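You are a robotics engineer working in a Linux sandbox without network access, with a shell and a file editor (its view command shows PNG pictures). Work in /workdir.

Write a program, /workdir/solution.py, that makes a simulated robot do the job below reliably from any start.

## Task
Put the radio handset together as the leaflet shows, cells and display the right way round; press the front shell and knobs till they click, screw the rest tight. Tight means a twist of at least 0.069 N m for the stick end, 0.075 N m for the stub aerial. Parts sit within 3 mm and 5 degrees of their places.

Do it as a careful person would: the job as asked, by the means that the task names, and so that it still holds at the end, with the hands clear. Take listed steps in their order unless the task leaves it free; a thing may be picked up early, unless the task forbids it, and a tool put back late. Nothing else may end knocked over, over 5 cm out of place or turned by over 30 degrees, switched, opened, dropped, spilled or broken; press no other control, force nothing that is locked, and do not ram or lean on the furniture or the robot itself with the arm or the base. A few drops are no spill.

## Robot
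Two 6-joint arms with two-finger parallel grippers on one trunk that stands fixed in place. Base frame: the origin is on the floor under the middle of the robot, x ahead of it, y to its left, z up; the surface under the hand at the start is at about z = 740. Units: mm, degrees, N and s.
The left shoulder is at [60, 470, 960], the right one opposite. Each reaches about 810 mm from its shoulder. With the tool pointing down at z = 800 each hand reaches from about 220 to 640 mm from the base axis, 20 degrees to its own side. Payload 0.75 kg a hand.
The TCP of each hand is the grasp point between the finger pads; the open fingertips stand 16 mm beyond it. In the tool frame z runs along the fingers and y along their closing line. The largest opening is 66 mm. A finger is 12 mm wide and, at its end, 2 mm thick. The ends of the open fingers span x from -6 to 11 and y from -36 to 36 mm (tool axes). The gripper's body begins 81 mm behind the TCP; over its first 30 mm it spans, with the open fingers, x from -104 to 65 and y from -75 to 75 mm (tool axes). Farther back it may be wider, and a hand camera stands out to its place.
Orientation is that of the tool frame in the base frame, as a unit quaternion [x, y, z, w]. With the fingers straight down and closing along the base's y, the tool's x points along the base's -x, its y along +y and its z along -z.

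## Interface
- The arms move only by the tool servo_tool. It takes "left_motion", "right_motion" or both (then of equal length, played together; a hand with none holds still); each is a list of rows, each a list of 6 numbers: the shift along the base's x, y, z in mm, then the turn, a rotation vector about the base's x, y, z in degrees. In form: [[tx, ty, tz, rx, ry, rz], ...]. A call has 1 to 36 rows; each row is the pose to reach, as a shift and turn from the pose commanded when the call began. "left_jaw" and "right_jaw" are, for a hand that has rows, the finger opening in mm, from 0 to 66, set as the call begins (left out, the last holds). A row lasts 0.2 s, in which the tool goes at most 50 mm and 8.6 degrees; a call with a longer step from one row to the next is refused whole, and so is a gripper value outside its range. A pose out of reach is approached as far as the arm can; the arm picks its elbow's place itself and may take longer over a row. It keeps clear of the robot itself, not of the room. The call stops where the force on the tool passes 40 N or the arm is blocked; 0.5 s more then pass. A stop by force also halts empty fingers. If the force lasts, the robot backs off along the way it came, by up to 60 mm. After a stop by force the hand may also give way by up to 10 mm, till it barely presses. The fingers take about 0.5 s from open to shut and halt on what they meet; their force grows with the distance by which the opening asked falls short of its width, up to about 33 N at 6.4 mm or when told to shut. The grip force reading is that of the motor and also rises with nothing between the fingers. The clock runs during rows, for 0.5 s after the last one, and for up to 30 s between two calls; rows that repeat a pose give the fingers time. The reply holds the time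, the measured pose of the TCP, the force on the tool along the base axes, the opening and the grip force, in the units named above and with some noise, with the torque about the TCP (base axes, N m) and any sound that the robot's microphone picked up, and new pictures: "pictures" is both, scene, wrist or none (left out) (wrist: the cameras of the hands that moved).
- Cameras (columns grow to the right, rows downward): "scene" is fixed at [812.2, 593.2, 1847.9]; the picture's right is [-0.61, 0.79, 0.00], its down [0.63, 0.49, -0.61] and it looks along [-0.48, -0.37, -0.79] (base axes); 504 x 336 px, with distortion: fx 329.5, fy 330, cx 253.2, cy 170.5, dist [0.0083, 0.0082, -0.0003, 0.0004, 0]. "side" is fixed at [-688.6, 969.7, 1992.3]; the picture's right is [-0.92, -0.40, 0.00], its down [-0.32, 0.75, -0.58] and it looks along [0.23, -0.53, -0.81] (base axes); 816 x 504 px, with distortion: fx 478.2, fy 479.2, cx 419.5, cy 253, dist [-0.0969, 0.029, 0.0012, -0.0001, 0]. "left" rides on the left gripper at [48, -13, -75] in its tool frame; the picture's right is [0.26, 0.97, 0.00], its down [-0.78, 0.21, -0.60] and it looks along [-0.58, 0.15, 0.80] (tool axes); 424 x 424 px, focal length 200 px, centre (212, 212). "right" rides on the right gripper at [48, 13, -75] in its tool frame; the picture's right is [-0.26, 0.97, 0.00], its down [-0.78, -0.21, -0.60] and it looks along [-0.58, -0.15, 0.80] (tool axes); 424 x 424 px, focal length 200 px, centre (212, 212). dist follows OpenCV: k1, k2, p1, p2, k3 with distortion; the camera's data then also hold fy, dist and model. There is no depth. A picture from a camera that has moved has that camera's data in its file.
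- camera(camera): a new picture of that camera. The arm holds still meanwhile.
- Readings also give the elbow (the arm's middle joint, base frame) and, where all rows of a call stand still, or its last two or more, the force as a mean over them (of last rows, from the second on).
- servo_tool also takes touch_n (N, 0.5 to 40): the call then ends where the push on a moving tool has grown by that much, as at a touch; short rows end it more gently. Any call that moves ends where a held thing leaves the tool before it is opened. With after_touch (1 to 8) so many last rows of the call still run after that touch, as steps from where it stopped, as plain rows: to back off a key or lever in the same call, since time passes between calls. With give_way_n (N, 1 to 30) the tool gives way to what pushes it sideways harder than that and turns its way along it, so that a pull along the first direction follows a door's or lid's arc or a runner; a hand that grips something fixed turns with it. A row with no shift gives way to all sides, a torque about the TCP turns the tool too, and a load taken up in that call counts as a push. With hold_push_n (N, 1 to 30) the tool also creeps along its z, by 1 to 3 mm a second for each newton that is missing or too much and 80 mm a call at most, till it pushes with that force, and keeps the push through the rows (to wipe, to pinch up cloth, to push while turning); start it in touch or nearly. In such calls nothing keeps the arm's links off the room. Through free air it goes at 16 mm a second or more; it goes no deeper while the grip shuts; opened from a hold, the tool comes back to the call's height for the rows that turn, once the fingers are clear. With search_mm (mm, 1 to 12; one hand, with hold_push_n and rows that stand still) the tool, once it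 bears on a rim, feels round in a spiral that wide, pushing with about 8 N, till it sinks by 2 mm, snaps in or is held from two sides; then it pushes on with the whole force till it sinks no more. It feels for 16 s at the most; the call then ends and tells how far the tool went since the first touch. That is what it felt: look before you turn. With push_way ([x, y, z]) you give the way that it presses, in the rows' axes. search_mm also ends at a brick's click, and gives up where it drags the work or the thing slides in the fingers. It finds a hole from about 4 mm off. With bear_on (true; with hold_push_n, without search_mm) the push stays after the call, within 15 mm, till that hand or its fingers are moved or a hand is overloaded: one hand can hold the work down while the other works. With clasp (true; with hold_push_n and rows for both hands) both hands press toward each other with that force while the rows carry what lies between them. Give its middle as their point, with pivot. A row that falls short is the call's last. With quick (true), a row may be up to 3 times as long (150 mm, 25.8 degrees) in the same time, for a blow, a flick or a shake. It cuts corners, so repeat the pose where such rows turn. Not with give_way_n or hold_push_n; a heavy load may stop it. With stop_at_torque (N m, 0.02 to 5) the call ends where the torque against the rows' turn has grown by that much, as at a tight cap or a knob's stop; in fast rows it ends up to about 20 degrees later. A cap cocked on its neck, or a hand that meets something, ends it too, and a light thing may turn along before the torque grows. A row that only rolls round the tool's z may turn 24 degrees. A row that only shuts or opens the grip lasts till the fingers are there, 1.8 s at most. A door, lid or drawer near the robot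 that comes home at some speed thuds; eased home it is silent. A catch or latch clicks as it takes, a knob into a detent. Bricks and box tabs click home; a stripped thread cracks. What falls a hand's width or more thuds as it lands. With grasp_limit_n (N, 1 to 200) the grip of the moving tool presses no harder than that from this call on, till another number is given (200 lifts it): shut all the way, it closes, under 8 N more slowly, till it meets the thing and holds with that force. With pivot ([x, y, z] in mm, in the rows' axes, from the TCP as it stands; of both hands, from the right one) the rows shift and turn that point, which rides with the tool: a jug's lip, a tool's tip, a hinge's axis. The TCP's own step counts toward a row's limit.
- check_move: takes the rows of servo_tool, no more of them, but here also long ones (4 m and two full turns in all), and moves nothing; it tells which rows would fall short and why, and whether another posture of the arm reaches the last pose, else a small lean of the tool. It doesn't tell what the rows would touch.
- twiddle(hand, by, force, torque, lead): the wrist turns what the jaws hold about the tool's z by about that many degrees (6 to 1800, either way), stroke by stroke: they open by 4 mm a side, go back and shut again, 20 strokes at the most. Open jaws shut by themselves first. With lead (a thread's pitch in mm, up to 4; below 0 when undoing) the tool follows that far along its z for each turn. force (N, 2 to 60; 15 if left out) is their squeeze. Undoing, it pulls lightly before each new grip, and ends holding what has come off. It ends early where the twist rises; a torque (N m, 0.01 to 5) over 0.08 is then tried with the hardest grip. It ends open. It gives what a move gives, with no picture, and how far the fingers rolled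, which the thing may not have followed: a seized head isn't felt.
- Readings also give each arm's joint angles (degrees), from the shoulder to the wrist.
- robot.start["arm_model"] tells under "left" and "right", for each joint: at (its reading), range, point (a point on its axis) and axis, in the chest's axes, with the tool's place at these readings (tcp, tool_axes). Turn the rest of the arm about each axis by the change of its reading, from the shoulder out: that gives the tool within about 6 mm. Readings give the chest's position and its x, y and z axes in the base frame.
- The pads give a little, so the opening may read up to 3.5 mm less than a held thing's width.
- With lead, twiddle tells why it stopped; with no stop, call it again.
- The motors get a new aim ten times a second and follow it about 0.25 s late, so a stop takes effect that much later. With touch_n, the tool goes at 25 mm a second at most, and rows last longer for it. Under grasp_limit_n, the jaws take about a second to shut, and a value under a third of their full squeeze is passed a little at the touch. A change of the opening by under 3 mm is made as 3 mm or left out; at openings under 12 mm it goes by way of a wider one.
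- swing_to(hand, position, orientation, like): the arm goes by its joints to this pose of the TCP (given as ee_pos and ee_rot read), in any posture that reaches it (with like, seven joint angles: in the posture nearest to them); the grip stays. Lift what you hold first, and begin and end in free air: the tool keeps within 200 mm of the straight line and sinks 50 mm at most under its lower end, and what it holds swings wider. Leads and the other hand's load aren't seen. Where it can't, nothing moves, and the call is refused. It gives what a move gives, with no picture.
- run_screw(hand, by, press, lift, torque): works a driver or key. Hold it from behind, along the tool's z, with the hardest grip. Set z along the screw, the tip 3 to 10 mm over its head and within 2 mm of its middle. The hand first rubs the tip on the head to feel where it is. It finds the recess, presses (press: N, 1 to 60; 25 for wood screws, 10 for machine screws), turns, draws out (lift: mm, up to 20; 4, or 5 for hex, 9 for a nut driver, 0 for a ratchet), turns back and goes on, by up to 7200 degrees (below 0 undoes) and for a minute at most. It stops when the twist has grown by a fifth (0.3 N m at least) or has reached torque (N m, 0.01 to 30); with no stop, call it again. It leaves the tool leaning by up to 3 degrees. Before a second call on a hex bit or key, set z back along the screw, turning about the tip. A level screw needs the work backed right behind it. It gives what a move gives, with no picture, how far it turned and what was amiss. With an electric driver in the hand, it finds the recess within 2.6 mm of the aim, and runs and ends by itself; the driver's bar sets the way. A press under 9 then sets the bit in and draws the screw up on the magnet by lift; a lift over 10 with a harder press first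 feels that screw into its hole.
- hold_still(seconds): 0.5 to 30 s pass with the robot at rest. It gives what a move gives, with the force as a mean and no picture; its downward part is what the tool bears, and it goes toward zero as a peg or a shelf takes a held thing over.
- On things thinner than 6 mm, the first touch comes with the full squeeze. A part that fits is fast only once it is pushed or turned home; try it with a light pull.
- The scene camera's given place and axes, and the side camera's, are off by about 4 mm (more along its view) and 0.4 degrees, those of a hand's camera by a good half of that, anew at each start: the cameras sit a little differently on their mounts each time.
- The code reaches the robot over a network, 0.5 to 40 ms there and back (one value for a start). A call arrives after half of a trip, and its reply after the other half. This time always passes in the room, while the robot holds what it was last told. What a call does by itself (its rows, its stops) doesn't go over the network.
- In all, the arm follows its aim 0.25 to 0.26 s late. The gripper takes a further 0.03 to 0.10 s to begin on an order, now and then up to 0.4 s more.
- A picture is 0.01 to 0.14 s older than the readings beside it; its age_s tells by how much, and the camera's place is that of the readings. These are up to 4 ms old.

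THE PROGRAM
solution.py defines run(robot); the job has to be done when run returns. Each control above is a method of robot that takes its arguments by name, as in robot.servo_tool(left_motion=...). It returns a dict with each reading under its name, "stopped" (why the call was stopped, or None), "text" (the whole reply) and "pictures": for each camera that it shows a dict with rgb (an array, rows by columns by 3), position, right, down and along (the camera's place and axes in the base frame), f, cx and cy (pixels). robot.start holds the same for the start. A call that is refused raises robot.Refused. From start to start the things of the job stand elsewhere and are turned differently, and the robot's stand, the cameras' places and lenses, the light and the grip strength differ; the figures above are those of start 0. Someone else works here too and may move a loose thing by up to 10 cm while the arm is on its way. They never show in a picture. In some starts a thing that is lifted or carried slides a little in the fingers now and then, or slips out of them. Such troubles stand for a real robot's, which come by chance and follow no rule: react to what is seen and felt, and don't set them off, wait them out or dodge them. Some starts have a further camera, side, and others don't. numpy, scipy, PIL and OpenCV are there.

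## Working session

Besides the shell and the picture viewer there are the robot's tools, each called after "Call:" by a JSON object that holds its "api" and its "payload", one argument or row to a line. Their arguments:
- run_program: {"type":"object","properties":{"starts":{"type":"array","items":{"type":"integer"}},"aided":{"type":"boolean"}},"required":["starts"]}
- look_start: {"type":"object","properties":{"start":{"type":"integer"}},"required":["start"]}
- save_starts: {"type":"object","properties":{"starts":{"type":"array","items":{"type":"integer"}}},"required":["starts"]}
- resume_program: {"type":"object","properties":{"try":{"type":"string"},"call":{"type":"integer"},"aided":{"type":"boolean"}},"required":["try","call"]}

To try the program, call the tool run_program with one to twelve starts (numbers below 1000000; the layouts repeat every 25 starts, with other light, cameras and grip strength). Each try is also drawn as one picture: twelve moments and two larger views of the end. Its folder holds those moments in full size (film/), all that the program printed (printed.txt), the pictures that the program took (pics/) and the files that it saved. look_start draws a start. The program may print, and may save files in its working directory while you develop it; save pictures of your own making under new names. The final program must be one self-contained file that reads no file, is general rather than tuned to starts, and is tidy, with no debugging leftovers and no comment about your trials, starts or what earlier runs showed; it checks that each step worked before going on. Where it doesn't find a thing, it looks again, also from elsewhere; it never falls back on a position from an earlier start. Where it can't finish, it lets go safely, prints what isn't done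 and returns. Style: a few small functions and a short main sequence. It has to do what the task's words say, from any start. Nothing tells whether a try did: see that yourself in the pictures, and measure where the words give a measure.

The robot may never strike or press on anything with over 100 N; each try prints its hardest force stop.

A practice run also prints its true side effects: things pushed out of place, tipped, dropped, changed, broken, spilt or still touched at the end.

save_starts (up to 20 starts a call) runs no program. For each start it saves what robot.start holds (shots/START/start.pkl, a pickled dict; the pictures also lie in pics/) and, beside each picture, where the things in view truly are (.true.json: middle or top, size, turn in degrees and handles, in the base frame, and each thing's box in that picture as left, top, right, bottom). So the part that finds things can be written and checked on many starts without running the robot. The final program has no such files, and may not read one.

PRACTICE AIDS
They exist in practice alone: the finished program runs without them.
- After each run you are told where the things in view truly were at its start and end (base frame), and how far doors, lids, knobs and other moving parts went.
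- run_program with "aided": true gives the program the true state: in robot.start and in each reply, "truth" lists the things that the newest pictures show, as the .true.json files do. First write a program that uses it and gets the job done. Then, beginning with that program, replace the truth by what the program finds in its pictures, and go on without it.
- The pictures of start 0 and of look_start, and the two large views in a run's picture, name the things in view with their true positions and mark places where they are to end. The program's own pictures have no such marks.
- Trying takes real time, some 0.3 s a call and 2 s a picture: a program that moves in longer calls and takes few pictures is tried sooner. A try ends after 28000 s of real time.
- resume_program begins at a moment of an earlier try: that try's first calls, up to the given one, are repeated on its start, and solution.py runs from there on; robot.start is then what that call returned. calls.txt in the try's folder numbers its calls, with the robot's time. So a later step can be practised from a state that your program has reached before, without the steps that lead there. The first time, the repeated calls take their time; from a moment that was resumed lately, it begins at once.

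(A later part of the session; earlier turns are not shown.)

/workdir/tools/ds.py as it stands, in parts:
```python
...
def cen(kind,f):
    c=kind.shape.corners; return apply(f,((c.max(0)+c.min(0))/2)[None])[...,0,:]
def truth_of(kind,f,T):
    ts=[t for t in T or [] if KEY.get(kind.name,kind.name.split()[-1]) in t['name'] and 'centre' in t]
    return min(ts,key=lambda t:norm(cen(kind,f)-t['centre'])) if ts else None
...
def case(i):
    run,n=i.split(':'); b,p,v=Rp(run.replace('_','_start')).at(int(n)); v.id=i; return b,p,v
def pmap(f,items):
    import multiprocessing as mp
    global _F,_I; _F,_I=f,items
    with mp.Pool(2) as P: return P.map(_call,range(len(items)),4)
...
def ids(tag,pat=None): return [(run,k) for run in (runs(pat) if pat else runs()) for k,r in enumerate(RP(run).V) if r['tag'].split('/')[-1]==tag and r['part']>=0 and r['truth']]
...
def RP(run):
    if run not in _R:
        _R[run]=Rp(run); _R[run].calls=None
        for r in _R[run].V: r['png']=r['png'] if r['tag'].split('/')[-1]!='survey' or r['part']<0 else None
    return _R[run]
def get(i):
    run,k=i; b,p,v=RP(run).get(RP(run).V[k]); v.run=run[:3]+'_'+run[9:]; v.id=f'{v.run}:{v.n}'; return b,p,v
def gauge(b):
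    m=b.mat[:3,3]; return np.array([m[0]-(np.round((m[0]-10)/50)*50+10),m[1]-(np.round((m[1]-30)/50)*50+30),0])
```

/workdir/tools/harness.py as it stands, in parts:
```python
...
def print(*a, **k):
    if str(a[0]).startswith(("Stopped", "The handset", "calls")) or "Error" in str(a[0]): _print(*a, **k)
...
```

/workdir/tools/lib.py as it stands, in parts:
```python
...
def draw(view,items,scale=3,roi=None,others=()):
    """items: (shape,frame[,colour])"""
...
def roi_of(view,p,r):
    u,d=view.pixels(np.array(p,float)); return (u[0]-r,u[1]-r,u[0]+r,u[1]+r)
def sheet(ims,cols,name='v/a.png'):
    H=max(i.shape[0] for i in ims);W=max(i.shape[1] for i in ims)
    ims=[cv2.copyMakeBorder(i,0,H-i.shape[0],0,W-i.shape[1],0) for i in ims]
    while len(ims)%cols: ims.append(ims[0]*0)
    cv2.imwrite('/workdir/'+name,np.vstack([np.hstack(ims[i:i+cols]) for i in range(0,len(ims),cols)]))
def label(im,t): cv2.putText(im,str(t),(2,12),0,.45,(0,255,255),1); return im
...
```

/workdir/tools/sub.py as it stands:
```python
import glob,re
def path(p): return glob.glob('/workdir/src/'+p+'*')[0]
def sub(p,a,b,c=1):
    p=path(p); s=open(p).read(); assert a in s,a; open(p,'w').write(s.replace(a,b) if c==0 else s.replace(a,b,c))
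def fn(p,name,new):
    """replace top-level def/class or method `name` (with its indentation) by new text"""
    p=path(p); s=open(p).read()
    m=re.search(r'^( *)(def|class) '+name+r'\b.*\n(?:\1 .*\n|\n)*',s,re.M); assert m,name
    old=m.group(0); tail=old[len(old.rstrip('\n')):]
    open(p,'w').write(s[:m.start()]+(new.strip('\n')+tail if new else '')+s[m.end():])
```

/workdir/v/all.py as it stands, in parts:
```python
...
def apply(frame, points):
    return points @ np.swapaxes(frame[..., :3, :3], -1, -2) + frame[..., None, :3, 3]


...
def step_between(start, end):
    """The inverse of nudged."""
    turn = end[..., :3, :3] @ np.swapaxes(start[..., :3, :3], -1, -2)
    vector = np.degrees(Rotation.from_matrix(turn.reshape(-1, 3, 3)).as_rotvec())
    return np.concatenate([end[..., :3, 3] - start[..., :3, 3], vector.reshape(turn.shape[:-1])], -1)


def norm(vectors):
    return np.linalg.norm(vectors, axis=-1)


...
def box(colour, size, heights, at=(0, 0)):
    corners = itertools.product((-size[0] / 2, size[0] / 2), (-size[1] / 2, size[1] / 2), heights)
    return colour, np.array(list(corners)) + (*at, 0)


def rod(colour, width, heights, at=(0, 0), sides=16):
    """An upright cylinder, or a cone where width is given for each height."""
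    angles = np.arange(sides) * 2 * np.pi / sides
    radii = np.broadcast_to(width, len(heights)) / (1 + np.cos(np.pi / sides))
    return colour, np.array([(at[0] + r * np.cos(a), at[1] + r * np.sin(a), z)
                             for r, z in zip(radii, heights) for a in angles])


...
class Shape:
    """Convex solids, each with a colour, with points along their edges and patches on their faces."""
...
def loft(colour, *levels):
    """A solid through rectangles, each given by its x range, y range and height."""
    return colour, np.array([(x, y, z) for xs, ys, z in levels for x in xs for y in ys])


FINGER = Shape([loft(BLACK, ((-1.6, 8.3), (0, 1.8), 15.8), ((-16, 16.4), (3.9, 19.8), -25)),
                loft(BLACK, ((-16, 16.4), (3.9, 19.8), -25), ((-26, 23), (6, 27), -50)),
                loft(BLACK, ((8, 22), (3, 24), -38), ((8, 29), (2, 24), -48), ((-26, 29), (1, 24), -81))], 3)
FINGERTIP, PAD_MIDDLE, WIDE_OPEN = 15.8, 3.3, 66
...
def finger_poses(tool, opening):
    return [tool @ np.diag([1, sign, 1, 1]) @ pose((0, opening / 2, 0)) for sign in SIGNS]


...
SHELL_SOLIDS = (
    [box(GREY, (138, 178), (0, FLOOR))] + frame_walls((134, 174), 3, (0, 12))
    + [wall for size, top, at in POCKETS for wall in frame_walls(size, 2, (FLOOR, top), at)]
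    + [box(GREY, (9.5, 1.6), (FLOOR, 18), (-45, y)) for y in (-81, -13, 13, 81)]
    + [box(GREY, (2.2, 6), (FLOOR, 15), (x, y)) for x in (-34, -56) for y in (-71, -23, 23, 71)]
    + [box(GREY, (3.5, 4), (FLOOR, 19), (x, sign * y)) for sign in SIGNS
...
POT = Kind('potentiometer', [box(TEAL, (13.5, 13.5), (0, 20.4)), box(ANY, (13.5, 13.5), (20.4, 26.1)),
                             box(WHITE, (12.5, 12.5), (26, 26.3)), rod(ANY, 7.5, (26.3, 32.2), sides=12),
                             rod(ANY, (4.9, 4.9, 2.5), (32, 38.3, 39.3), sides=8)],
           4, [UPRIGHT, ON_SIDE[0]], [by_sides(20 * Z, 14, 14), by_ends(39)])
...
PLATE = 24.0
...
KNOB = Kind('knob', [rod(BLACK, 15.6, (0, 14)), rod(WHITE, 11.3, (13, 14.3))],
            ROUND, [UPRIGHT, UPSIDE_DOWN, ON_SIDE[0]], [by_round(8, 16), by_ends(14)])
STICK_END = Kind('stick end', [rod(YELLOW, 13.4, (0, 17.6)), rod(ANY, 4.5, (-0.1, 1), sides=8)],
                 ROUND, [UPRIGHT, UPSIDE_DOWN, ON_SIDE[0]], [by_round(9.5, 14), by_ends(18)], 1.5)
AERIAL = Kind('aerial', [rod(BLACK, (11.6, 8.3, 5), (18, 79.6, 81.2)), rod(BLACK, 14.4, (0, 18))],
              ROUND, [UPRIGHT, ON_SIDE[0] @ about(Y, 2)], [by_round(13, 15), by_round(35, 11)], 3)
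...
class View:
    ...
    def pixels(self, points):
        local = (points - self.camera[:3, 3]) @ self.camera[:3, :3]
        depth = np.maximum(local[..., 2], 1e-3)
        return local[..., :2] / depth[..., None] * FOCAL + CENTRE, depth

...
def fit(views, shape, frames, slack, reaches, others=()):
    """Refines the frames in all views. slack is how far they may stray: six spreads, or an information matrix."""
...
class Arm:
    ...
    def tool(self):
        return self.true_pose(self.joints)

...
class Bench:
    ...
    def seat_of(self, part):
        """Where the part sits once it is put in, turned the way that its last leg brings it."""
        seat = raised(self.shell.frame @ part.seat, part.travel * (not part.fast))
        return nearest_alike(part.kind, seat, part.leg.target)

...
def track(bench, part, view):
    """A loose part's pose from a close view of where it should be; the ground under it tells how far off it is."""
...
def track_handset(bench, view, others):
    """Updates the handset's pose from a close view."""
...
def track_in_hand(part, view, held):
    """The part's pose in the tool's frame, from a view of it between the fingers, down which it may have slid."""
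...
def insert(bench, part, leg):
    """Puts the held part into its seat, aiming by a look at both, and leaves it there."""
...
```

```bash
cd /workdir/tools && cat > /tmp/a.py <<'E'
import sys; sys.path.insert(0,'/workdir/tools')
from ds import *
b,p,v=case('034_311:683')
for t in v.truth:
    if any(k in t['name'] for k in('stick','gimbal','front','back','knob','aerial')): print({k:t[k] for k in t if k!='box'})
ims=[]
for i in ['034_311:683','034_301:860','034_307:738']:
    b,p,v=case(i); ims.append(draw(v,[],10,roi_of(v,cen(p.kind,v.tool@v.held),26)))
for i in ['034_311:641','034_311:657','034_311:673']:
    b,p,v=case(i); f=track(b,p,v); ims.append(draw(v,[(p.kind.shape,f)],10,roi_of(v,cen(p.kind,f),26)))
sheet(ims,3)
E
python /tmp/a.py
```

```text
{'name': 'stick gimbal', 'centre': [416.0, 424.0, 769.0], 'size': [50.0, 50.0, 49.0], 'yaw': 18.0, 'tilt': 0, 'foot_top_z': [744.0, 793.0]}
{'name': 'stick gimbal', 'centre': [514.0, 456.0, 769.0], 'size': [50.0, 50.0, 49.0], 'yaw': -162.0, 'tilt': 0, 'foot_top_z': [744.0, 793.0]}
{'name': 'trim knob', 'centre': [430.0, 477.0, 783.0], 'size': [16.0, 16.0, 14.0], 'yaw': 179.0, 'tilt': 0, 'foot_top_z': [776.0, 790.0]}
{'name': 'stick end', 'centre': [417.0, 425.0, 818.0], 'size': [14.0, 14.0, 18.0], 'yaw': 120.0, 'tilt': 0, 'foot_top_z': [809.0, 827.0]}
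{'name': 'trim knob', 'centre': [471.0, 491.0, 783.0], 'size': [16.0, 16.0, 14.0], 'yaw': 26.0, 'tilt': 0, 'foot_top_z': [776.0, 790.0]}
{'name': 'stick end', 'centre': [332.0, -38.0, 747.0], 'size': [14.0, 14.0, 18.0], 'yaw': 171.0, 'tilt': 90, 'foot_top_z': [739.0, 755.0]}
```

View /workdir/v/a.png

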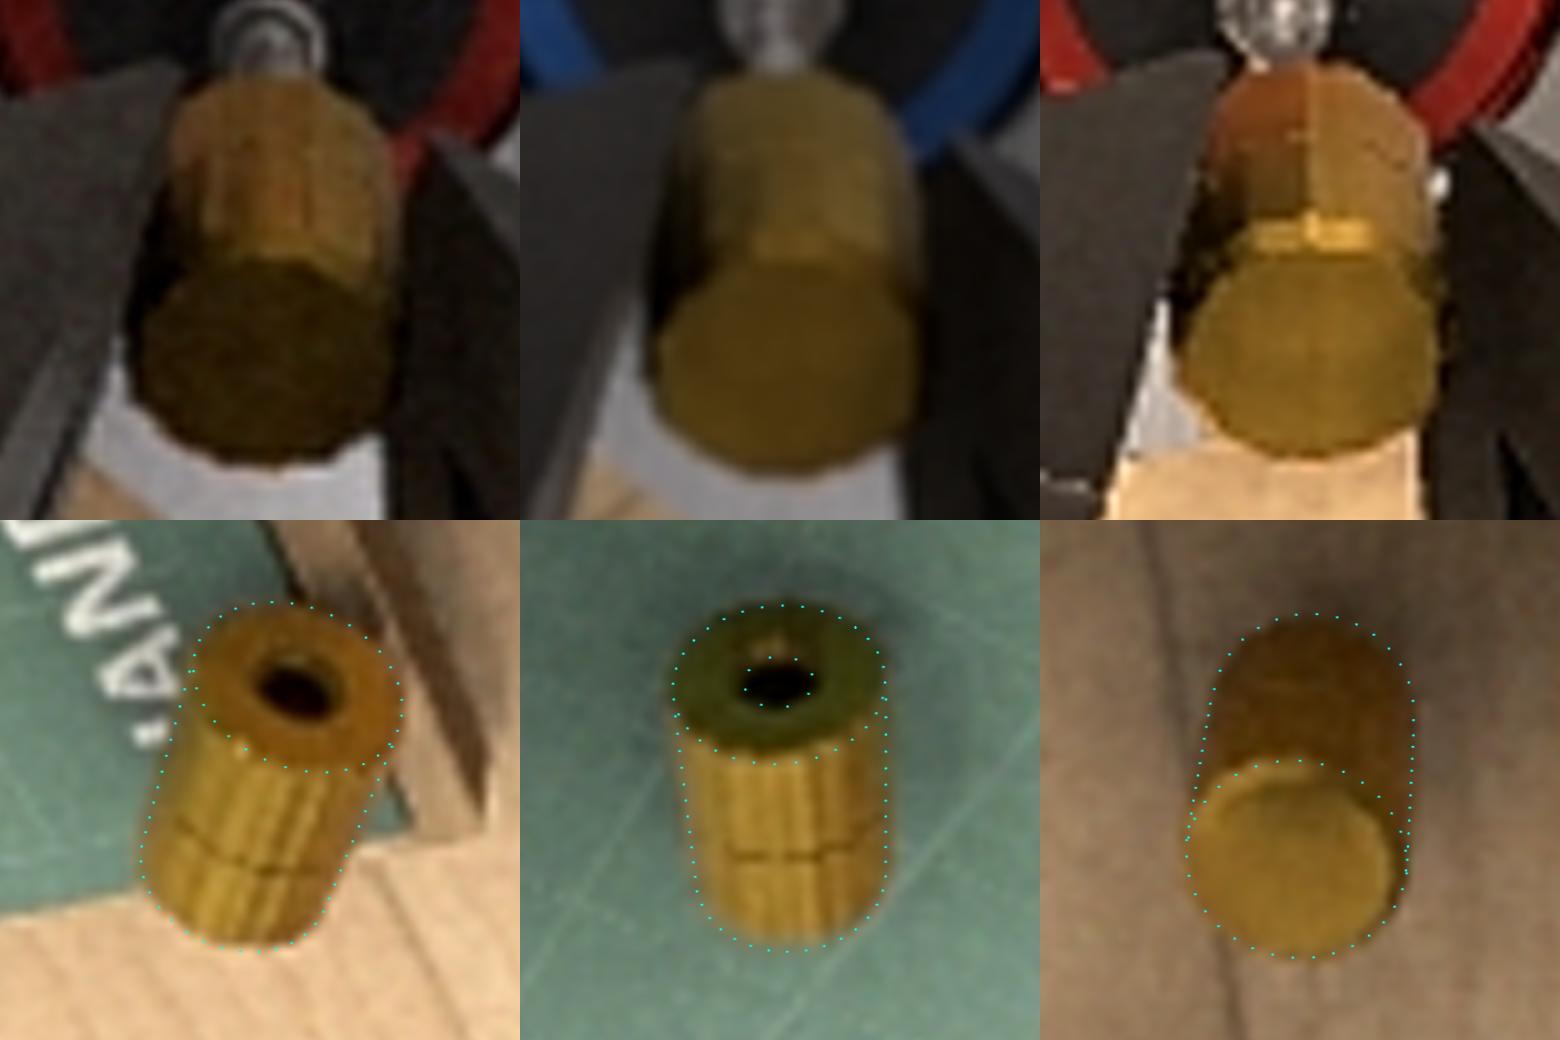

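```bash
cd /workdir/tools && python - <<'E'
from sub import *
sub('b',"[rod(YELLOW, 13.4, (0, 17.6)), rod(ANY, 4.5, (-0.1, 1), sides=8)]","[rod(YELLOW, (13.4, 13.4, 11.9), (0, 16.8, 17.8)), rod(ANY, 4.5, (-0.1, 1), sides=8)]")
E
cat > inh2.py <<'E'
from ds import *
def one(i):
    b,p,v=get(i); k=p.kind; R=RP(i[0]).V
    if R[i[1]-1]['tag'].endswith('insert') or v.held is None: return
    t=truth_of(k,v.tool@v.held,v.truth)
    if not t: return
    v.shade=.8; h=track_in_hand(p,v,v.held)
    E=np.array([(cen(k,v.tool@x)-t['centre']-gauge(b))@v.tool[:3,:3] for x in (v.held,h)])
    if norm(E[0])>12: return
    c=cen(k,h)-cen(k,v.held)
    return v.id,k.name.split()[-1],np.r_[c,step_between(v.held,h)[3:]],E,t['tilt']
R=[r for r in pmap(one,ids('insert',sys.argv[1:])) if r]
for k in sorted({r[1] for r in R}):
    S=[r for r in R if r[1]==k]; M=np.array([r[2] for r in S]); E=np.array([r[3] for r in S])
    print(k[:7].ljust(7),len(S),'moved med',np.median(M,0).round(1),'sd',M.std(0)[[0,1,2,4]].round(1),'| err prior',np.median(E[:,0],0).round(1),E[:,0].std(0).round(1),'fit',np.median(E[:,1],0).round(1),E[:,1].std(0).round(1))
E
python inh2.py 034 030
```

```text
aerial  1 moved med [-2.   0.3 -1.   0.2  2.4  0. ] sd [0. 0. 0. 0.] | err prior [-0.4 -0.3  0.8] [0. 0. 0.] fit [-2.3  0.  -0.3] [0. 0. 0.]
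cell    37 moved med [ 0.3  0.  -0.6  0.  -1.1  0.2] sd [0.8 0.4 1.1 1.4] | err prior [ 0.2  0.2 -0.2] [1.  0.6 0.5] fit [ 0.5  0.1 -1.1] [0.8 0.8 1.1]
display 17 moved med [ 0.1  0.2  0.1 -0.   0.7 -0. ] sd [0.5 0.2 1.9 0.9] | err prior [-0.1  0.  -0.2] [0.7 0.4 2.1] fit [0.2 0.3 0.1] [0.6 0.5 1. ]
end     20 moved med [ 0.5  0.  -0.4 -0.2  1.1 -0. ] sd [0.5 0.1 0.7 1.4] | err prior [ 0.1  0.2 -0.4] [0.5 0.6 0.9] fit [ 0.3  0.2 -0.4] [0.7 0.6 1.1]
gimbal  26 moved med [ 0.4  0.2 -0.9  0.1  0.2  0. ] sd [1.  0.2 2.3 1.1] | err prior [-0.  -0.  -0.7] [1.  0.5 2.2] fit [ 0.4  0.2 -1.4] [0.6 0.7 0.6]
knob    22 moved med [ 0.   0.1  0.2 -0.  -2.   0. ] sd [0.7 0.2 0.7 1.4] | err prior [ 0.3  0.2 -0.4] [0.7 0.4 0.8] fit [ 0.   0.2 -0.2] [0.7 0.5 0.8]
module  20 moved med [ 0.3  0.  -0.3  0.2  0.6 -0.1] sd [0.6 0.4 1.3 1.3] | err prior [ 0.2 -0.1 -0.6] [0.7 0.5 1.5] fit [ 0.4  0.1 -0.9] [0.5 0.6 0.8]
potenti 31 moved med [ 0.2 -0.1 -0.4  0.1  0.6 -0.1] sd [0.7 0.4 0.7 1.2] | err prior [-0.   0.2 -0.3] [1.1 0.4 1.7] fit [-0.1  0.  -0.4] [0.8 0.6 1.4]
shell   21 moved med [-0.   0.1  0.6 -0.2 -0.2  0. ] sd [0.5 0.8 1.2 0.6] | err prior [-0.3  0.1 -0.1] [0.6 1.2 0.8] fit [-0.3  0.4  0.7] [0.5 0.6 1.1]
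toggle  66 moved med [ 0.1  0.  -0.2  0.1  0.2 -0.1] sd [0.6 0.3 1.1 0.8] | err prior [ 0.1  0.1 -0.3] [0.8 0.6 1.4] fit [ 0.3  0.2 -0.3] [0.7 0.7 1. ]
```

```bash
cd /workdir/tools && cat > /tmp/a.py <<'E'
import sys; sys.path.insert(0,'/workdir/tools')
from ds import *
ims=[];im2=[]
for i in ids('insert',('034',)):
    r=RP(i[0]).V[i[1]]
    if r['part'] not in (18,14): continue
    b,p,v=get(i); k=p.kind
    h=track_in_hand(p,v,v.held)
    if k is AERIAL:
        print(v.id,'moved',step_between(v.held,h).round(1))
        track_handset(b,v,[(k.shape,v.tool@h)])
        if len(ims)<6: ims.append(label(draw(v,[(k.shape,v.tool@v.held,(0,0,255)),(k.shape,v.tool@h,(255,255,0)),(Shape(SHELL_SOLIDS[-3:],1),b.shell.frame,(0,255,0))],3,(165,110,255,330)),v.id))
    elif len(im2)<6: 
        track_handset(b,v,[(k.shape,v.tool@h)]); pot=b.parts[8]
        im2.append(label(draw(v,[(k.shape,v.tool@h,(255,255,0)),(Shape(POT.shape.solids[-2:],1),pot.frame,(0,255,0))],3.0,(165,110,255,220)),v.id))
sheet([np.vstack([a,b]) for a,b in zip(ims,im2)],6)
E
python /tmp/a.py
```

```text
034_301:948 moved [-0.2  0.1 -1.1  0.2  2.4  0. ]
034_301:954 moved [-0.2 -0.  -0.2  0.3  0.3 -0. ]
034_304:786 moved [ 0.2 -0.1 -0.3  0.1 -0.9 -0. ]
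034_305:810 moved [-0.9 -0.5 -0.6 -0.1 -2.1  0. ]
034_307:924 moved [-0.9  0.1  0.9 -0.3 -2.4  0. ]
034_307:933 moved [-0.5  0.1 -0.2 -0.3 -2.3 -0. ]
034_308:977 moved [ 0.4  0.  -1.  -0.1 -0.1 -0. ]
034_320:854 moved [-0.   0.1  0.4 -0.1 -0.1 -0. ]
```

View /workdir/v/a.png

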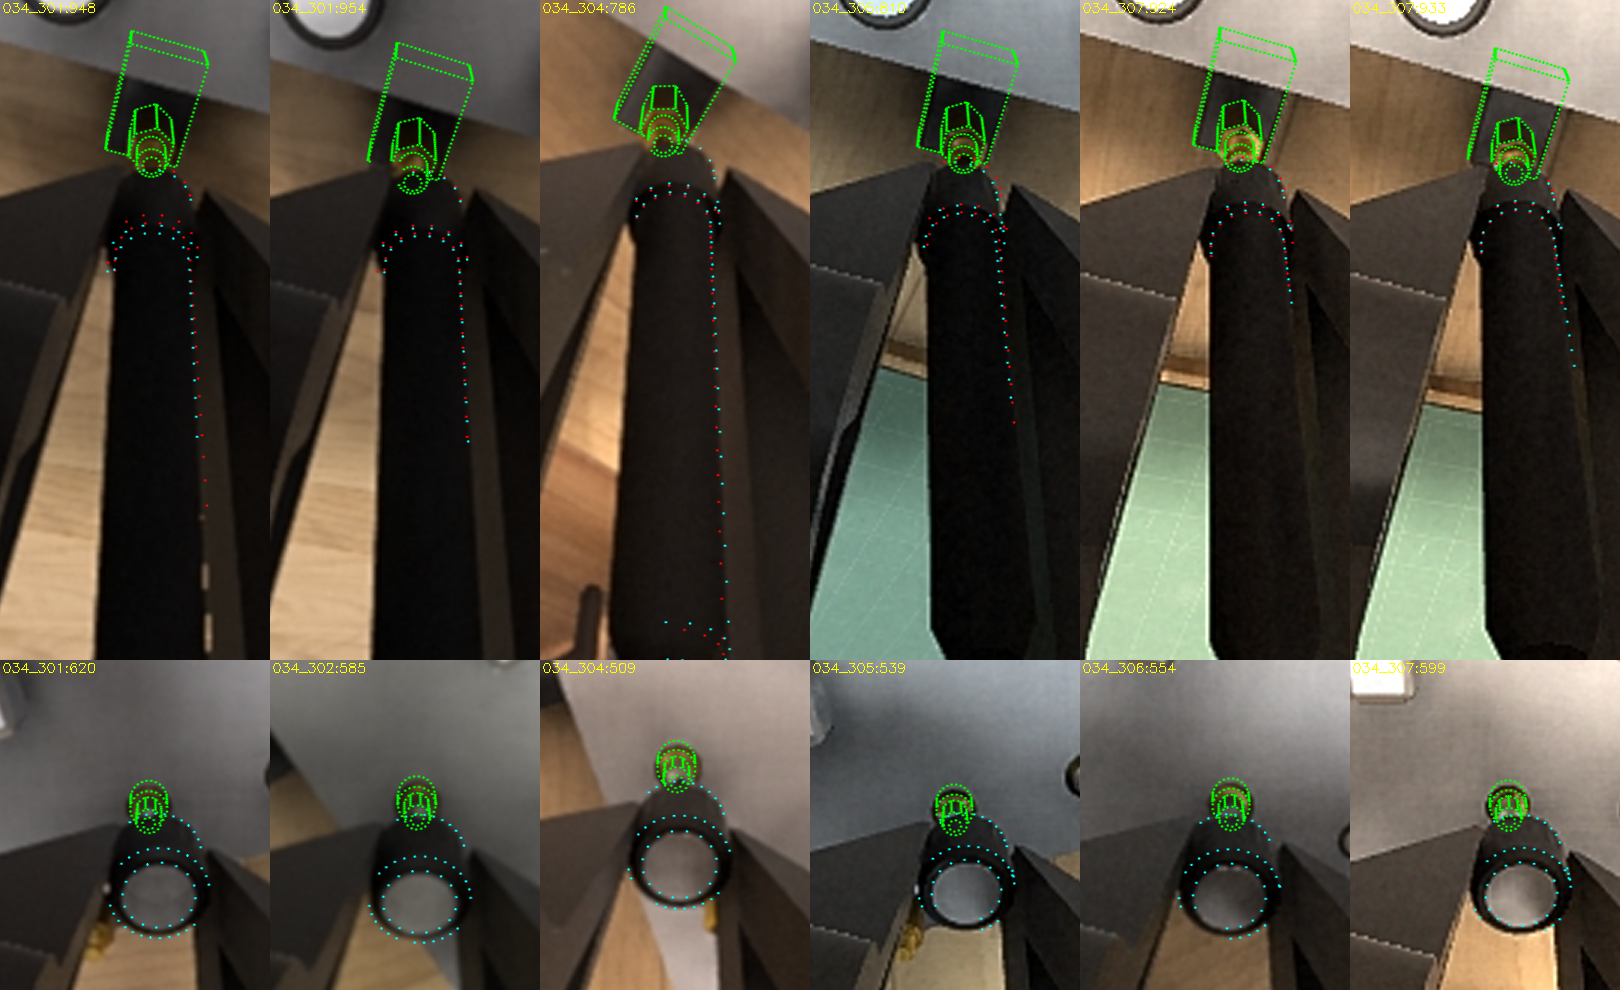

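```bash
cd /workdir/tools && cat > /tmp/a.py <<'E'
import sys; sys.path.insert(0,'/workdir/tools')
from ds import *
ims=[]
for i in ['034_307:924','034_311:683','034_304:786','034_311:673']:
    b,p,v=case(i); im=draw(v,[],2); im=np.uint8(255*(im/255.)**.6)
    for f in finger_poses(v.tool,v.opening):
        for (c,corn),col in zip(FINGER.solids,[(0,255,0),(255,255,0),(0,0,255)]):
            pts=np.vstack([a+(b_-a)*np.linspace(0,1,30)[:,None] for a in corn for b_ in corn])
            u,d=v.pixels(apply(f,pts)); u=u[d>3]
            cv2.polylines(im,[cv2.convexHull(np.int32(u*2+.5))],True,col,1)
    print(v.opening, v.arm.errors[6:12])
    ims.append(im[150:])
sheet(ims,2)
E
python /tmp/a.py
```

```text
13.7 [-0.01 -3.64 -1.62  0.27  0.01  0.03]
12.6 [ 1.51  1.22 -2.25  0.09 -0.08 -0.02]
13.6 [-2.8   1.9   0.59 -0.2  -0.12 -0.  ]
65.6 [ 1.51  1.22 -2.25  0.09 -0.08 -0.02]
```

View /workdir/v/a.png

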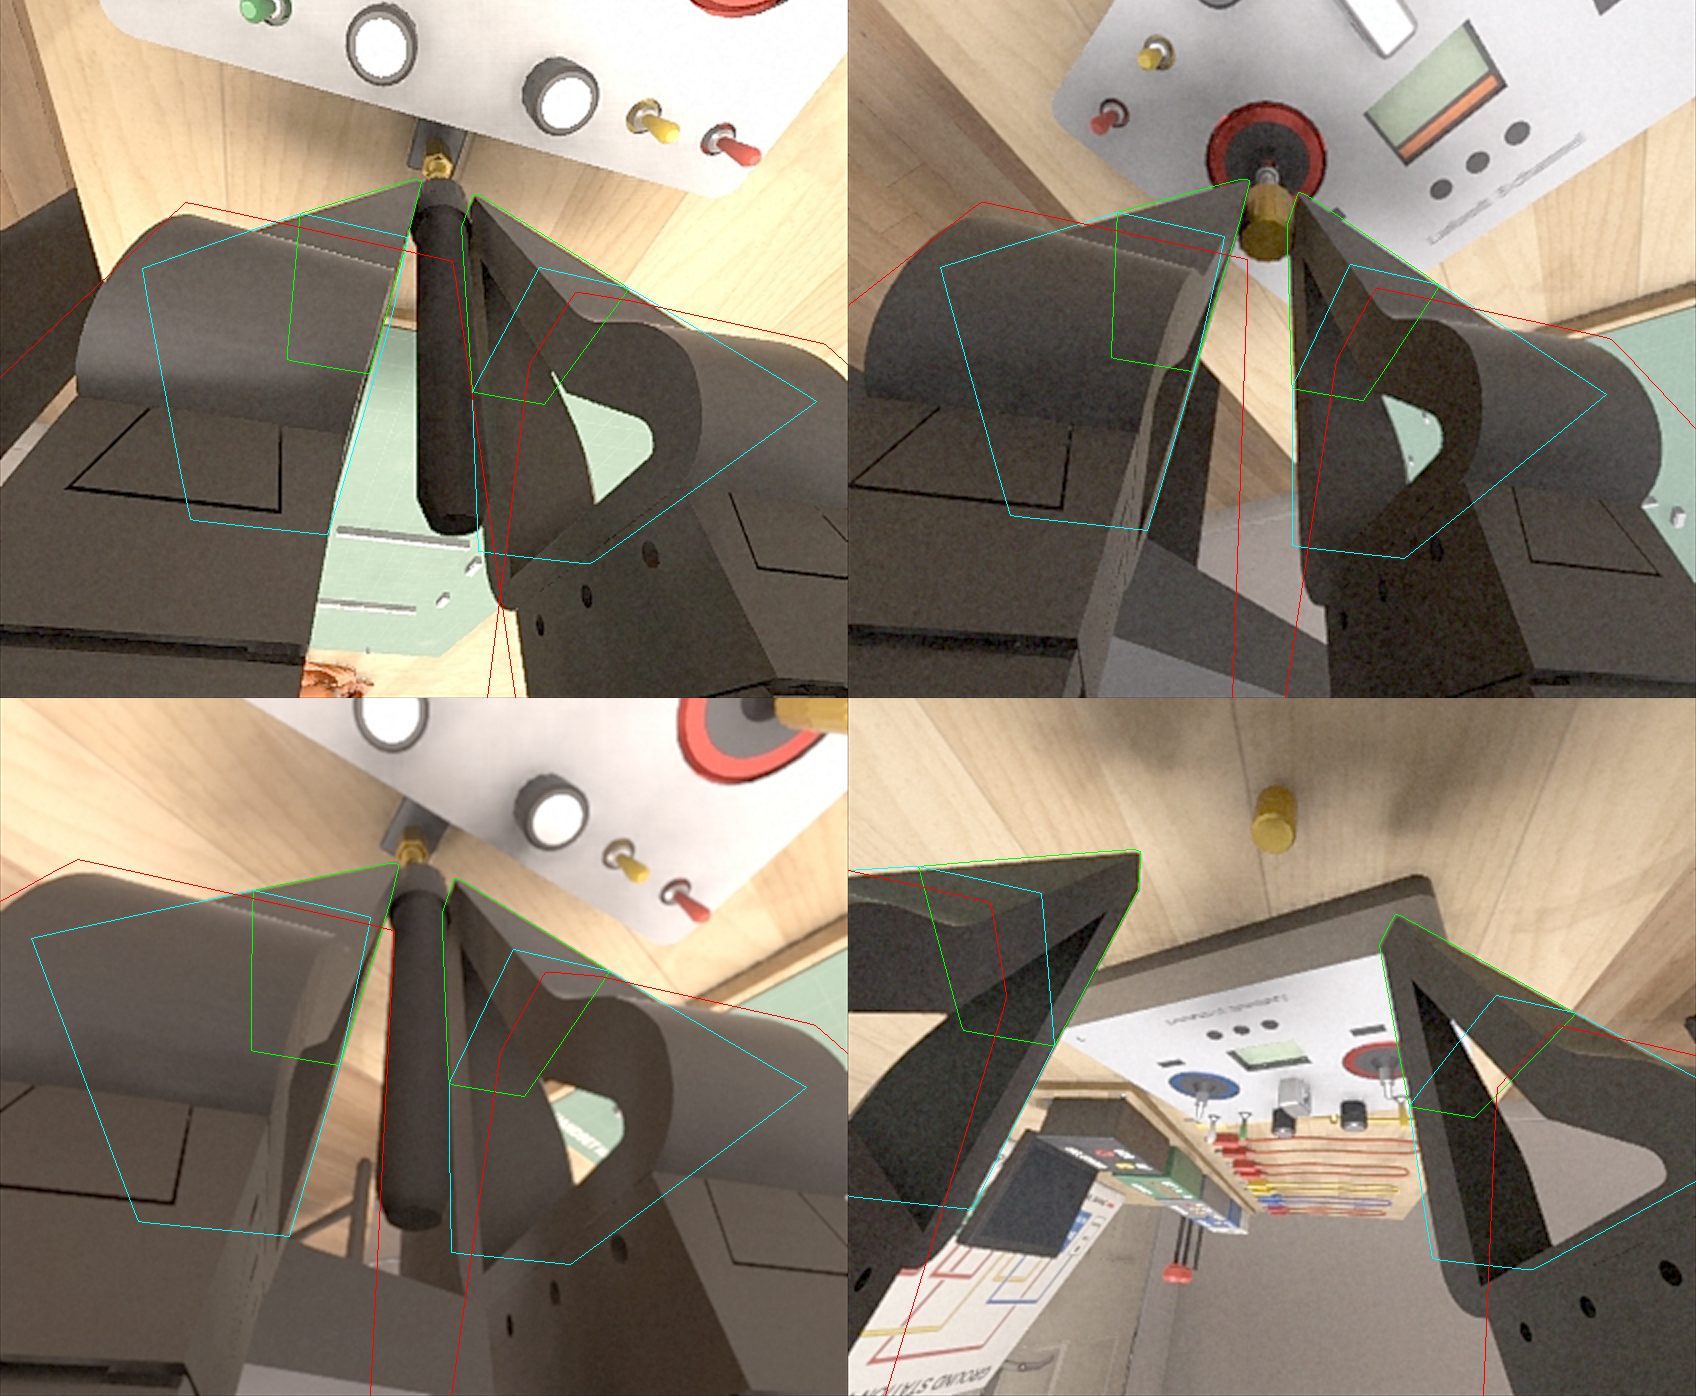

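```bash
cd /workdir/tools && python - <<'E'
from sub import *
sub('b',"loft(BLACK, ((8, 22), (3, 24), -38), ((8, 29), (2, 24), -48), ((-26, 29), (1, 24), -81))","loft(BLACK, ((8, 22), (6, 24), -38), ((8, 29), (7, 24), -48), ((-26, 29), (7, 24), -81))")
E
python inh2.py 034 030; cat > /tmp/a.py <<'E'
import sys; sys.path.insert(0,'/workdir/tools')
from ds import *
ims=[]
TAB=Shape(SHELL_SOLIDS[-3:],1.5)
for i in ids('insert',('034',)):
    r=RP(i[0]).V[i[1]]
    if r['part']<14: continue
    b,p,v=get(i); k=p.kind
    h=track_in_hand(p,v,v.held)
    try: track_handset(b,v,[(k.shape,v.tool@h)])
    except Mishap: continue
    host={14:b.parts[8],15:b.parts[9],16:b.parts[10],17:b.parts[11],18:b.shell}[r['part']]
    sh=TAB if k is AERIAL else Shape(host.kind.shape.solids[-2:] if k is KNOB else host.kind.shape.solids[1:],1.5)
    fr=b.parts[12]
    oth=[(k.shape,v.tool@h),(Shape([box(WHITE,(140,180),(0,PLATE-1.5))],20),fr.frame)]
    f=fit([v],sh,host.frame[None],np.array([1,1,.01,.01,.01,.01]),(3,2,2),oth)[0][0]
    print(v.id,k.name[:5],(step_between(host.frame,f)[:3]@v.tool[:3,:3]).round(1)[:2],end=' | ')
    if k is not KNOB or len(ims)%3==0: ims.append(label(draw(v,[(sh,f,(0,255,0))],3,roi_of(v,b.seat_of(p)[:3,3]-Z*6,36),oth),v.id[4:]))
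sheet(ims[:35],7)
E
python /tmp/a.py
```

```text
aerial  1 moved med [-1.3 -0.1  0.  -0.6  1.3 -0. ] sd [0. 0. 0. 0.] | err prior [-0.4 -0.3  0.8] [0. 0. 0.] fit [-1.7 -0.3  0.8] [0. 0. 0.]
cell    37 moved med [ 0.3  0.  -0.   0.  -1.   0.1] sd [0.8 0.4 1.1 1.3] | err prior [ 0.2  0.2 -0.2] [1.  0.6 0.5] fit [ 0.4  0.2 -0.6] [0.8 0.9 1.1]
display 17 moved med [ 0.1  0.2  0.1 -0.   0.7 -0. ] sd [0.5 0.2 1.9 0.9] | err prior [-0.1  0.  -0.2] [0.7 0.4 2.1] fit [0.2 0.3 0.1] [0.6 0.5 1. ]
end     20 moved med [ 0.1  0.  -0.4 -0.2  0.5 -0. ] sd [0.5 0.1 0.7 1.2] | err prior [ 0.1  0.2 -0.4] [0.5 0.6 0.9] fit [ 0.2  0.1 -0.3] [0.7 0.6 1.1]
gimbal  26 moved med [ 0.4  0.2 -0.9  0.1  0.2  0. ] sd [1.  0.2 2.3 1.1] | err prior [-0.  -0.  -0.7] [1.  0.5 2.2] fit [ 0.4  0.2 -1.4] [0.6 0.7 0.6]
knob    22 moved med [-0.   0.1  0.6  0.  -1.9 -0. ] sd [0.7 0.2 0.6 1.5] | err prior [ 0.3  0.2 -0.4] [0.7 0.4 0.8] fit [-0.   0.2  0.2] [0.7 0.5 0.7]
module  20 moved med [ 0.3  0.  -0.3  0.2  0.6 -0.1] sd [0.6 0.4 1.3 1.3] | err prior [ 0.2 -0.1 -0.6] [0.7 0.5 1.5] fit [ 0.4  0.1 -0.9] [0.5 0.6 0.8]
potenti 31 moved med [ 0.2 -0.1 -0.4  0.2  0.4 -0.1] sd [0.7 0.3 0.7 1. ] | err prior [-0.   0.2 -0.3] [1.1 0.4 1.7] fit [ 0.   0.2 -0.4] [0.8 0.6 1.3]
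shell   21 moved med [-0.   0.1  0.6 -0.1  0.  -0. ] sd [0.5 0.8 1.1 0.6] | err prior [-0.3  0.1 -0.1] [0.6 1.2 0.8] fit [-0.2  0.4  0.7] [0.5 0.5 1.1]
toggle  66 moved med [ 0.1 -0.  -0.1  0.1  0.2 -0.1] sd [0.7 0.3 1.1 0.8] | err prior [ 0.1  0.1 -0.3] [0.8 0.6 1.4] fit [ 0.3  0.2 -0.2] [0.7 0.7 1. ]
034_301:620 knob [0.6 0. ] | 034_301:668 knob [ 0.5 -0.1] | 034_301:736 stick [0.1 0.1] | 034_301:748 stick [0.2 0.2] | 034_301:860 stick [-0.1  0.3] | 034_301:948 aeria [-0.2  0.2] | 034_301:954 aeria [-0.3  0.1] | 034_302:585 knob [ 0.5 -0.3] | 034_302:636 knob [0.6 0.1] | 034_302:709 stick [ 0.1 -0. ] | 034_302:803 stick [ 0.4 -0.2] | 034_302:812 stick [-0.4  0.2] | 034_304:509 knob [ 0.3 -0. ] | 034_304:556 knob [0.4 0.4] | 034_304:614 stick [0.2 0.1] | 034_304:700 stick [ 0.7 -0.2] | 034_304:786 aeria [-0.2 -0.1] | 034_305:539 knob [-0.   0.3] | 034_305:590 knob [0.1 0.2] | 034_305:626 stick [ 0.3 -0.1] | 034_305:722 stick [0.1 0.2] | 034_305:810 aeria [-0.1  0.4] | 034_306:554 knob [ 0.2 -0.2] | 034_306:609 knob [ 0.2 -0.5] | 034_306:676 stick [0.2 0.3] | 034_306:765 stick [ 0.4 -0.1] | 034_306:773 stick [-0.1 -0.1] | 034_306:836 stick [0.8 0. ] | 034_307:599 knob [ 0.4 -0.1] | 034_307:651 knob [-0.2  0.1] | 034_307:659 knob [ 0.4 -0.2] | 034_307:738 stick [-0.2  0. ] | 034_307:744 stick [ 0.3 -0. ] | 034_307:834 stick [-0.1  0.1] | 034_307:924 aeria [-0.2  0.3] | 034_307:933 aeria [-0.3  0.3] | 034_308:630 knob [0.3 0.1] | 034_308:682 knob [ 0.5 -0.5] | 034_308:737 stick [ 0.2 -0. ] | 034_308:830 stick [ 0.2 -0.2] | 034_308:883 stick [0.  0.1] | 034_308:977 aeria [-0.  0.] | 034_311:556 knob [ 0.4 -0.1] | 034_311:562 knob [ 0.2 -0. ] | 034_311:570 knob [0.7 0. ] | 034_311:616 knob [-0.1 -0.1] | 034_311:683 stick [ 0.2 -0. ] | 034_320:567 knob [0.7 0.1] | 034_320:624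 knob [0.1 0. ] | 034_320:678 stick [0.3 0.4] | 034_320:769 stick [ 0.2 -0.2] | 034_320:854 aeria [-0.3  0.1] | 
```

View /workdir/v/a.png

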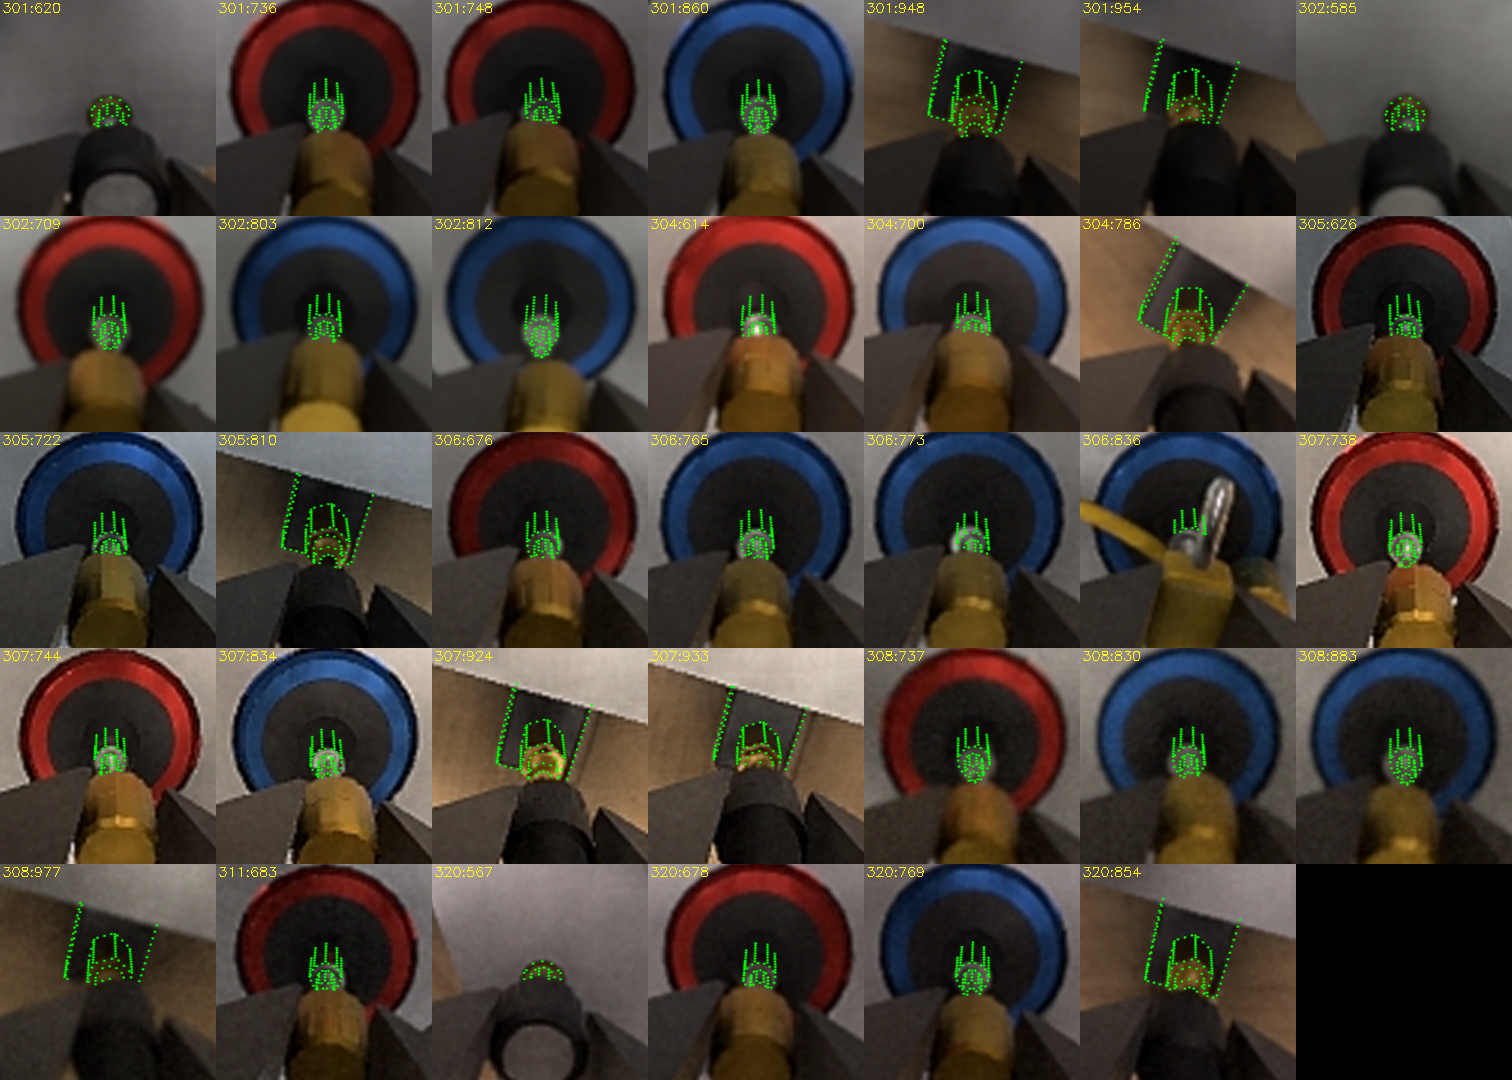

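```bash
cd /workdir/tools && cat det.py; grep -n "mat\b" ../src/[fghij]*.py | grep -v "bench.mat\[" | cut -c1-170
```

```text
from ds import *
import lib
def survey_of(name):
    if name[:3] in('011','012'):
        arms,V,T,mat=calibrated(name); V=[v for v in V if v.tag=='survey']
        b=Bench.__new__(Bench); b.arms=b.right,b.left=arms; b.mat=mat
    else:
        R=Rp(name); b,_,_=R.get([r for r in R.V if r['part']>=0][0]); V=[]; T=[]
        for r in R.V:
            if r['part']>=0: break
            if not r['tag'].endswith('survey'): continue
            w=View.__new__(View); w.arm=b.arms[r['arm']=='left']; w.joints=r['joints']; w.opening=r['opening']; w.rgb=cv2.imdecode(r['png'],1); w.shade=0; w.n=r['n']; w.develop(); V.append(w)
            for t in r['truth'] or []:
                if 'centre' in t and not any(u['name']==t['name'] and norm(np.subtract(u['centre'],t['centre']))<5 for u in T): T.append(t)
    for a in b.arms: balance_white(a,V)
    for v in V: v.develop()
    b.shell,b.parts=Part(BACK,UPRIGHT,0),leaflet(); b.shell.frame=b.mat; b.doubted=[]
    return b,V,T
def detect(name):
    b,V,T=survey_of(name); t0=time.time(); Q={}; F=take_stock.__globals__; old=F['find']
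    def spy(*a):
        r=old(*a); Q.update({id(f):q for f,q in r}); return r
    F['find']=spy; take_stock(b,V); F['find']=old; s=''
    for p in b.parts:
        if p.frame is None: s+=f' | MISS {p.kind.name}'; continue
        t=truth_of(p.kind,p.frame,T); q=Q.get(id(p.frame),9); e=norm(cen(p.kind,p.frame)-gauge(b)-t['centre']) if t else -1; tl=tiltof(p.frame)
        if t and (e>4 or abs(tl-t['tilt'])>10 and p.kind is not CELL) or q<.5: s+=f" | {p.kind.name} q{q:.2f} e{e:.1f} tilt {tl:.0f}/{t and t['tilt']}"
    return f'{name[-3:]} w{Q.get(id(b.parts[7].frame),0):.2f} g{b.left.white_balance[1]:.2f}{s}'
def names(pat):
    N=ALL+['012_start23']+[d.split('/')[-2] for d in sorted(glob.glob('/workdir/runs/*/rec.pkl')) if d.split('/')[-2][:3]>='030' and 'stock' in open(d[:-7]+'log.txt').read()[:3000]]
    return [n for n in N if not pat or any(p in n for p in pat)]
if __name__=='__main__':
    import multiprocessing as mp
    with mp.Pool(2) as P:
        for s in P.imap(detect,names(sys.argv[1:])): print(s,flush=True)
../src/f_finding.py:8:def ground(mat, points, inset=0):
../src/f_finding.py:9:    """The height of the mat or the table under each point."""
../src/f_finding.py:10:    return np.where((abs(points - mat[:3, 3])[..., :2] < MAT_SIZE / 2 - inset).all(-1), MAT_TOP, TABLE_TOP)
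../src/f_finding.py:26:def set_down(kind, frames, mat):
../src/f_finding.py:27:    return raised(frames, ground(mat, middle_of(kind, frames)) - lowest(kind, frames))
../src/f_finding.py:75:def ground_gap(kind, frames, mat):
../src/f_finding.py:77:    return (corners[..., 2] - ground(mat, corners, 3)).min(-1)
../src/f_finding.py:80:def plausibility(kind, frames, mat, others):
../src/f_finding.py:82:    gap, points = ground_gap(kind, frames, mat), apply(frames, kind.shape.patches[0][::3])
../src/f_finding.py:90:def refined(kind, views, frames, mat, others, reaches):
../src/f_finding.py:93:    level = set_down(kind, np.array([levelled(kind, frame) for frame in free]), mat)
../src/f_finding.py:95:    qualities = np.array([quality(views, kind.shape, some, others) * plausibility(kind, some, mat, others)
../src/f_finding.py:101:def best_pose(kind, views, frames, mat, others, reach):
../src/f_finding.py:109:    frames, qualities = refined(kind, views, frames, mat, others, (reach * 0.7, 4, 3, 2, 2))
../src/f_finding.py:112:        frames, qualities = refined(kind, views, lookalikes(kind, frame), mat, others, (reach, 4, 3, 2))
../src/f_finding.py:151:    def peaks(self, kind, mat, taken, count):
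../src/f_finding.py:161:        share *= free * (self.spots[..., 2] > ground(mat, self.spots)) * np.where(free.all(-1), 1, 0.3)[..., None]
../src/f_finding.py:184:    found, mat = [], bench.mat
../src/f_finding.py:185:    for spot in votes.peaks(kind, mat, taken, count + 10):
../src/f_finding.py:189:            frames = set_down(kind, frames, mat) if len(kind.rests) == 1 else frames
../src/f_finding.py:190:            frame, good = best_pose(kind, views, frames, mat, nearby(taken, spot, 60), 6 + max(kind.size) / 6)
../src/g_bench.py:43:    """All that is known of the arms, the mat and the parts."""
../src/g_bench.py:49:        self.mat, self.backdrop, self.surveys, self.doubted = None, None, 0, []
../src/g_bench.py:87:    """The heights of the table, the mat and the clutter round it, which is wherever no view sees bare table."""
../src/g_bench.py:95:    stamp(heights, [box(ANY, MAT_SIZE, (-1, 0))] + NEST + PINS, bench.mat)
../src/h_planning.py:103:    places = pose(spots + np.outer(ground(bench.mat, spots), Z), np.outer(yaws, Z))
../src/i_watching.py:60:    """Finds the mat, and calibrates the arms and their cameras against it."""
../src/i_watching.py:65:    bench.mat = find_mat(views)
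../src/i_watching.py:68:            calibrate(arm, [view for view in views if view.arm is arm], bench.mat, reaches)
../src/i_watching.py:70:        bench.mat = shifted(bench.mat, -drift)
../src/i_watching.py:75:    bench.shell.frame = bench.mat
../src/i_watching.py:134:                       for frame in (part.frame, set_down(kind, levelled(kind, part.frame), bench.mat))])
../src/i_watching.py:138:        frame, good = best_pose(kind, [view], frames, bench.mat, others, 5)
../src/i_watching.py:139:        sight, gap = middle_of(kind, frame) - view.camera[:3, 3], ground_gap(kind, frame, bench.mat)
../src/i_watching.py:199:    frame, good = best_pose(kind, views, frame[None], bench.mat, nearby(taken, point, 100), 10)
../src/j_handling.py:95:    part.frame = set_down(part.kind, levelled(part.kind, arm.tool @ arm.held), bench.mat)
```

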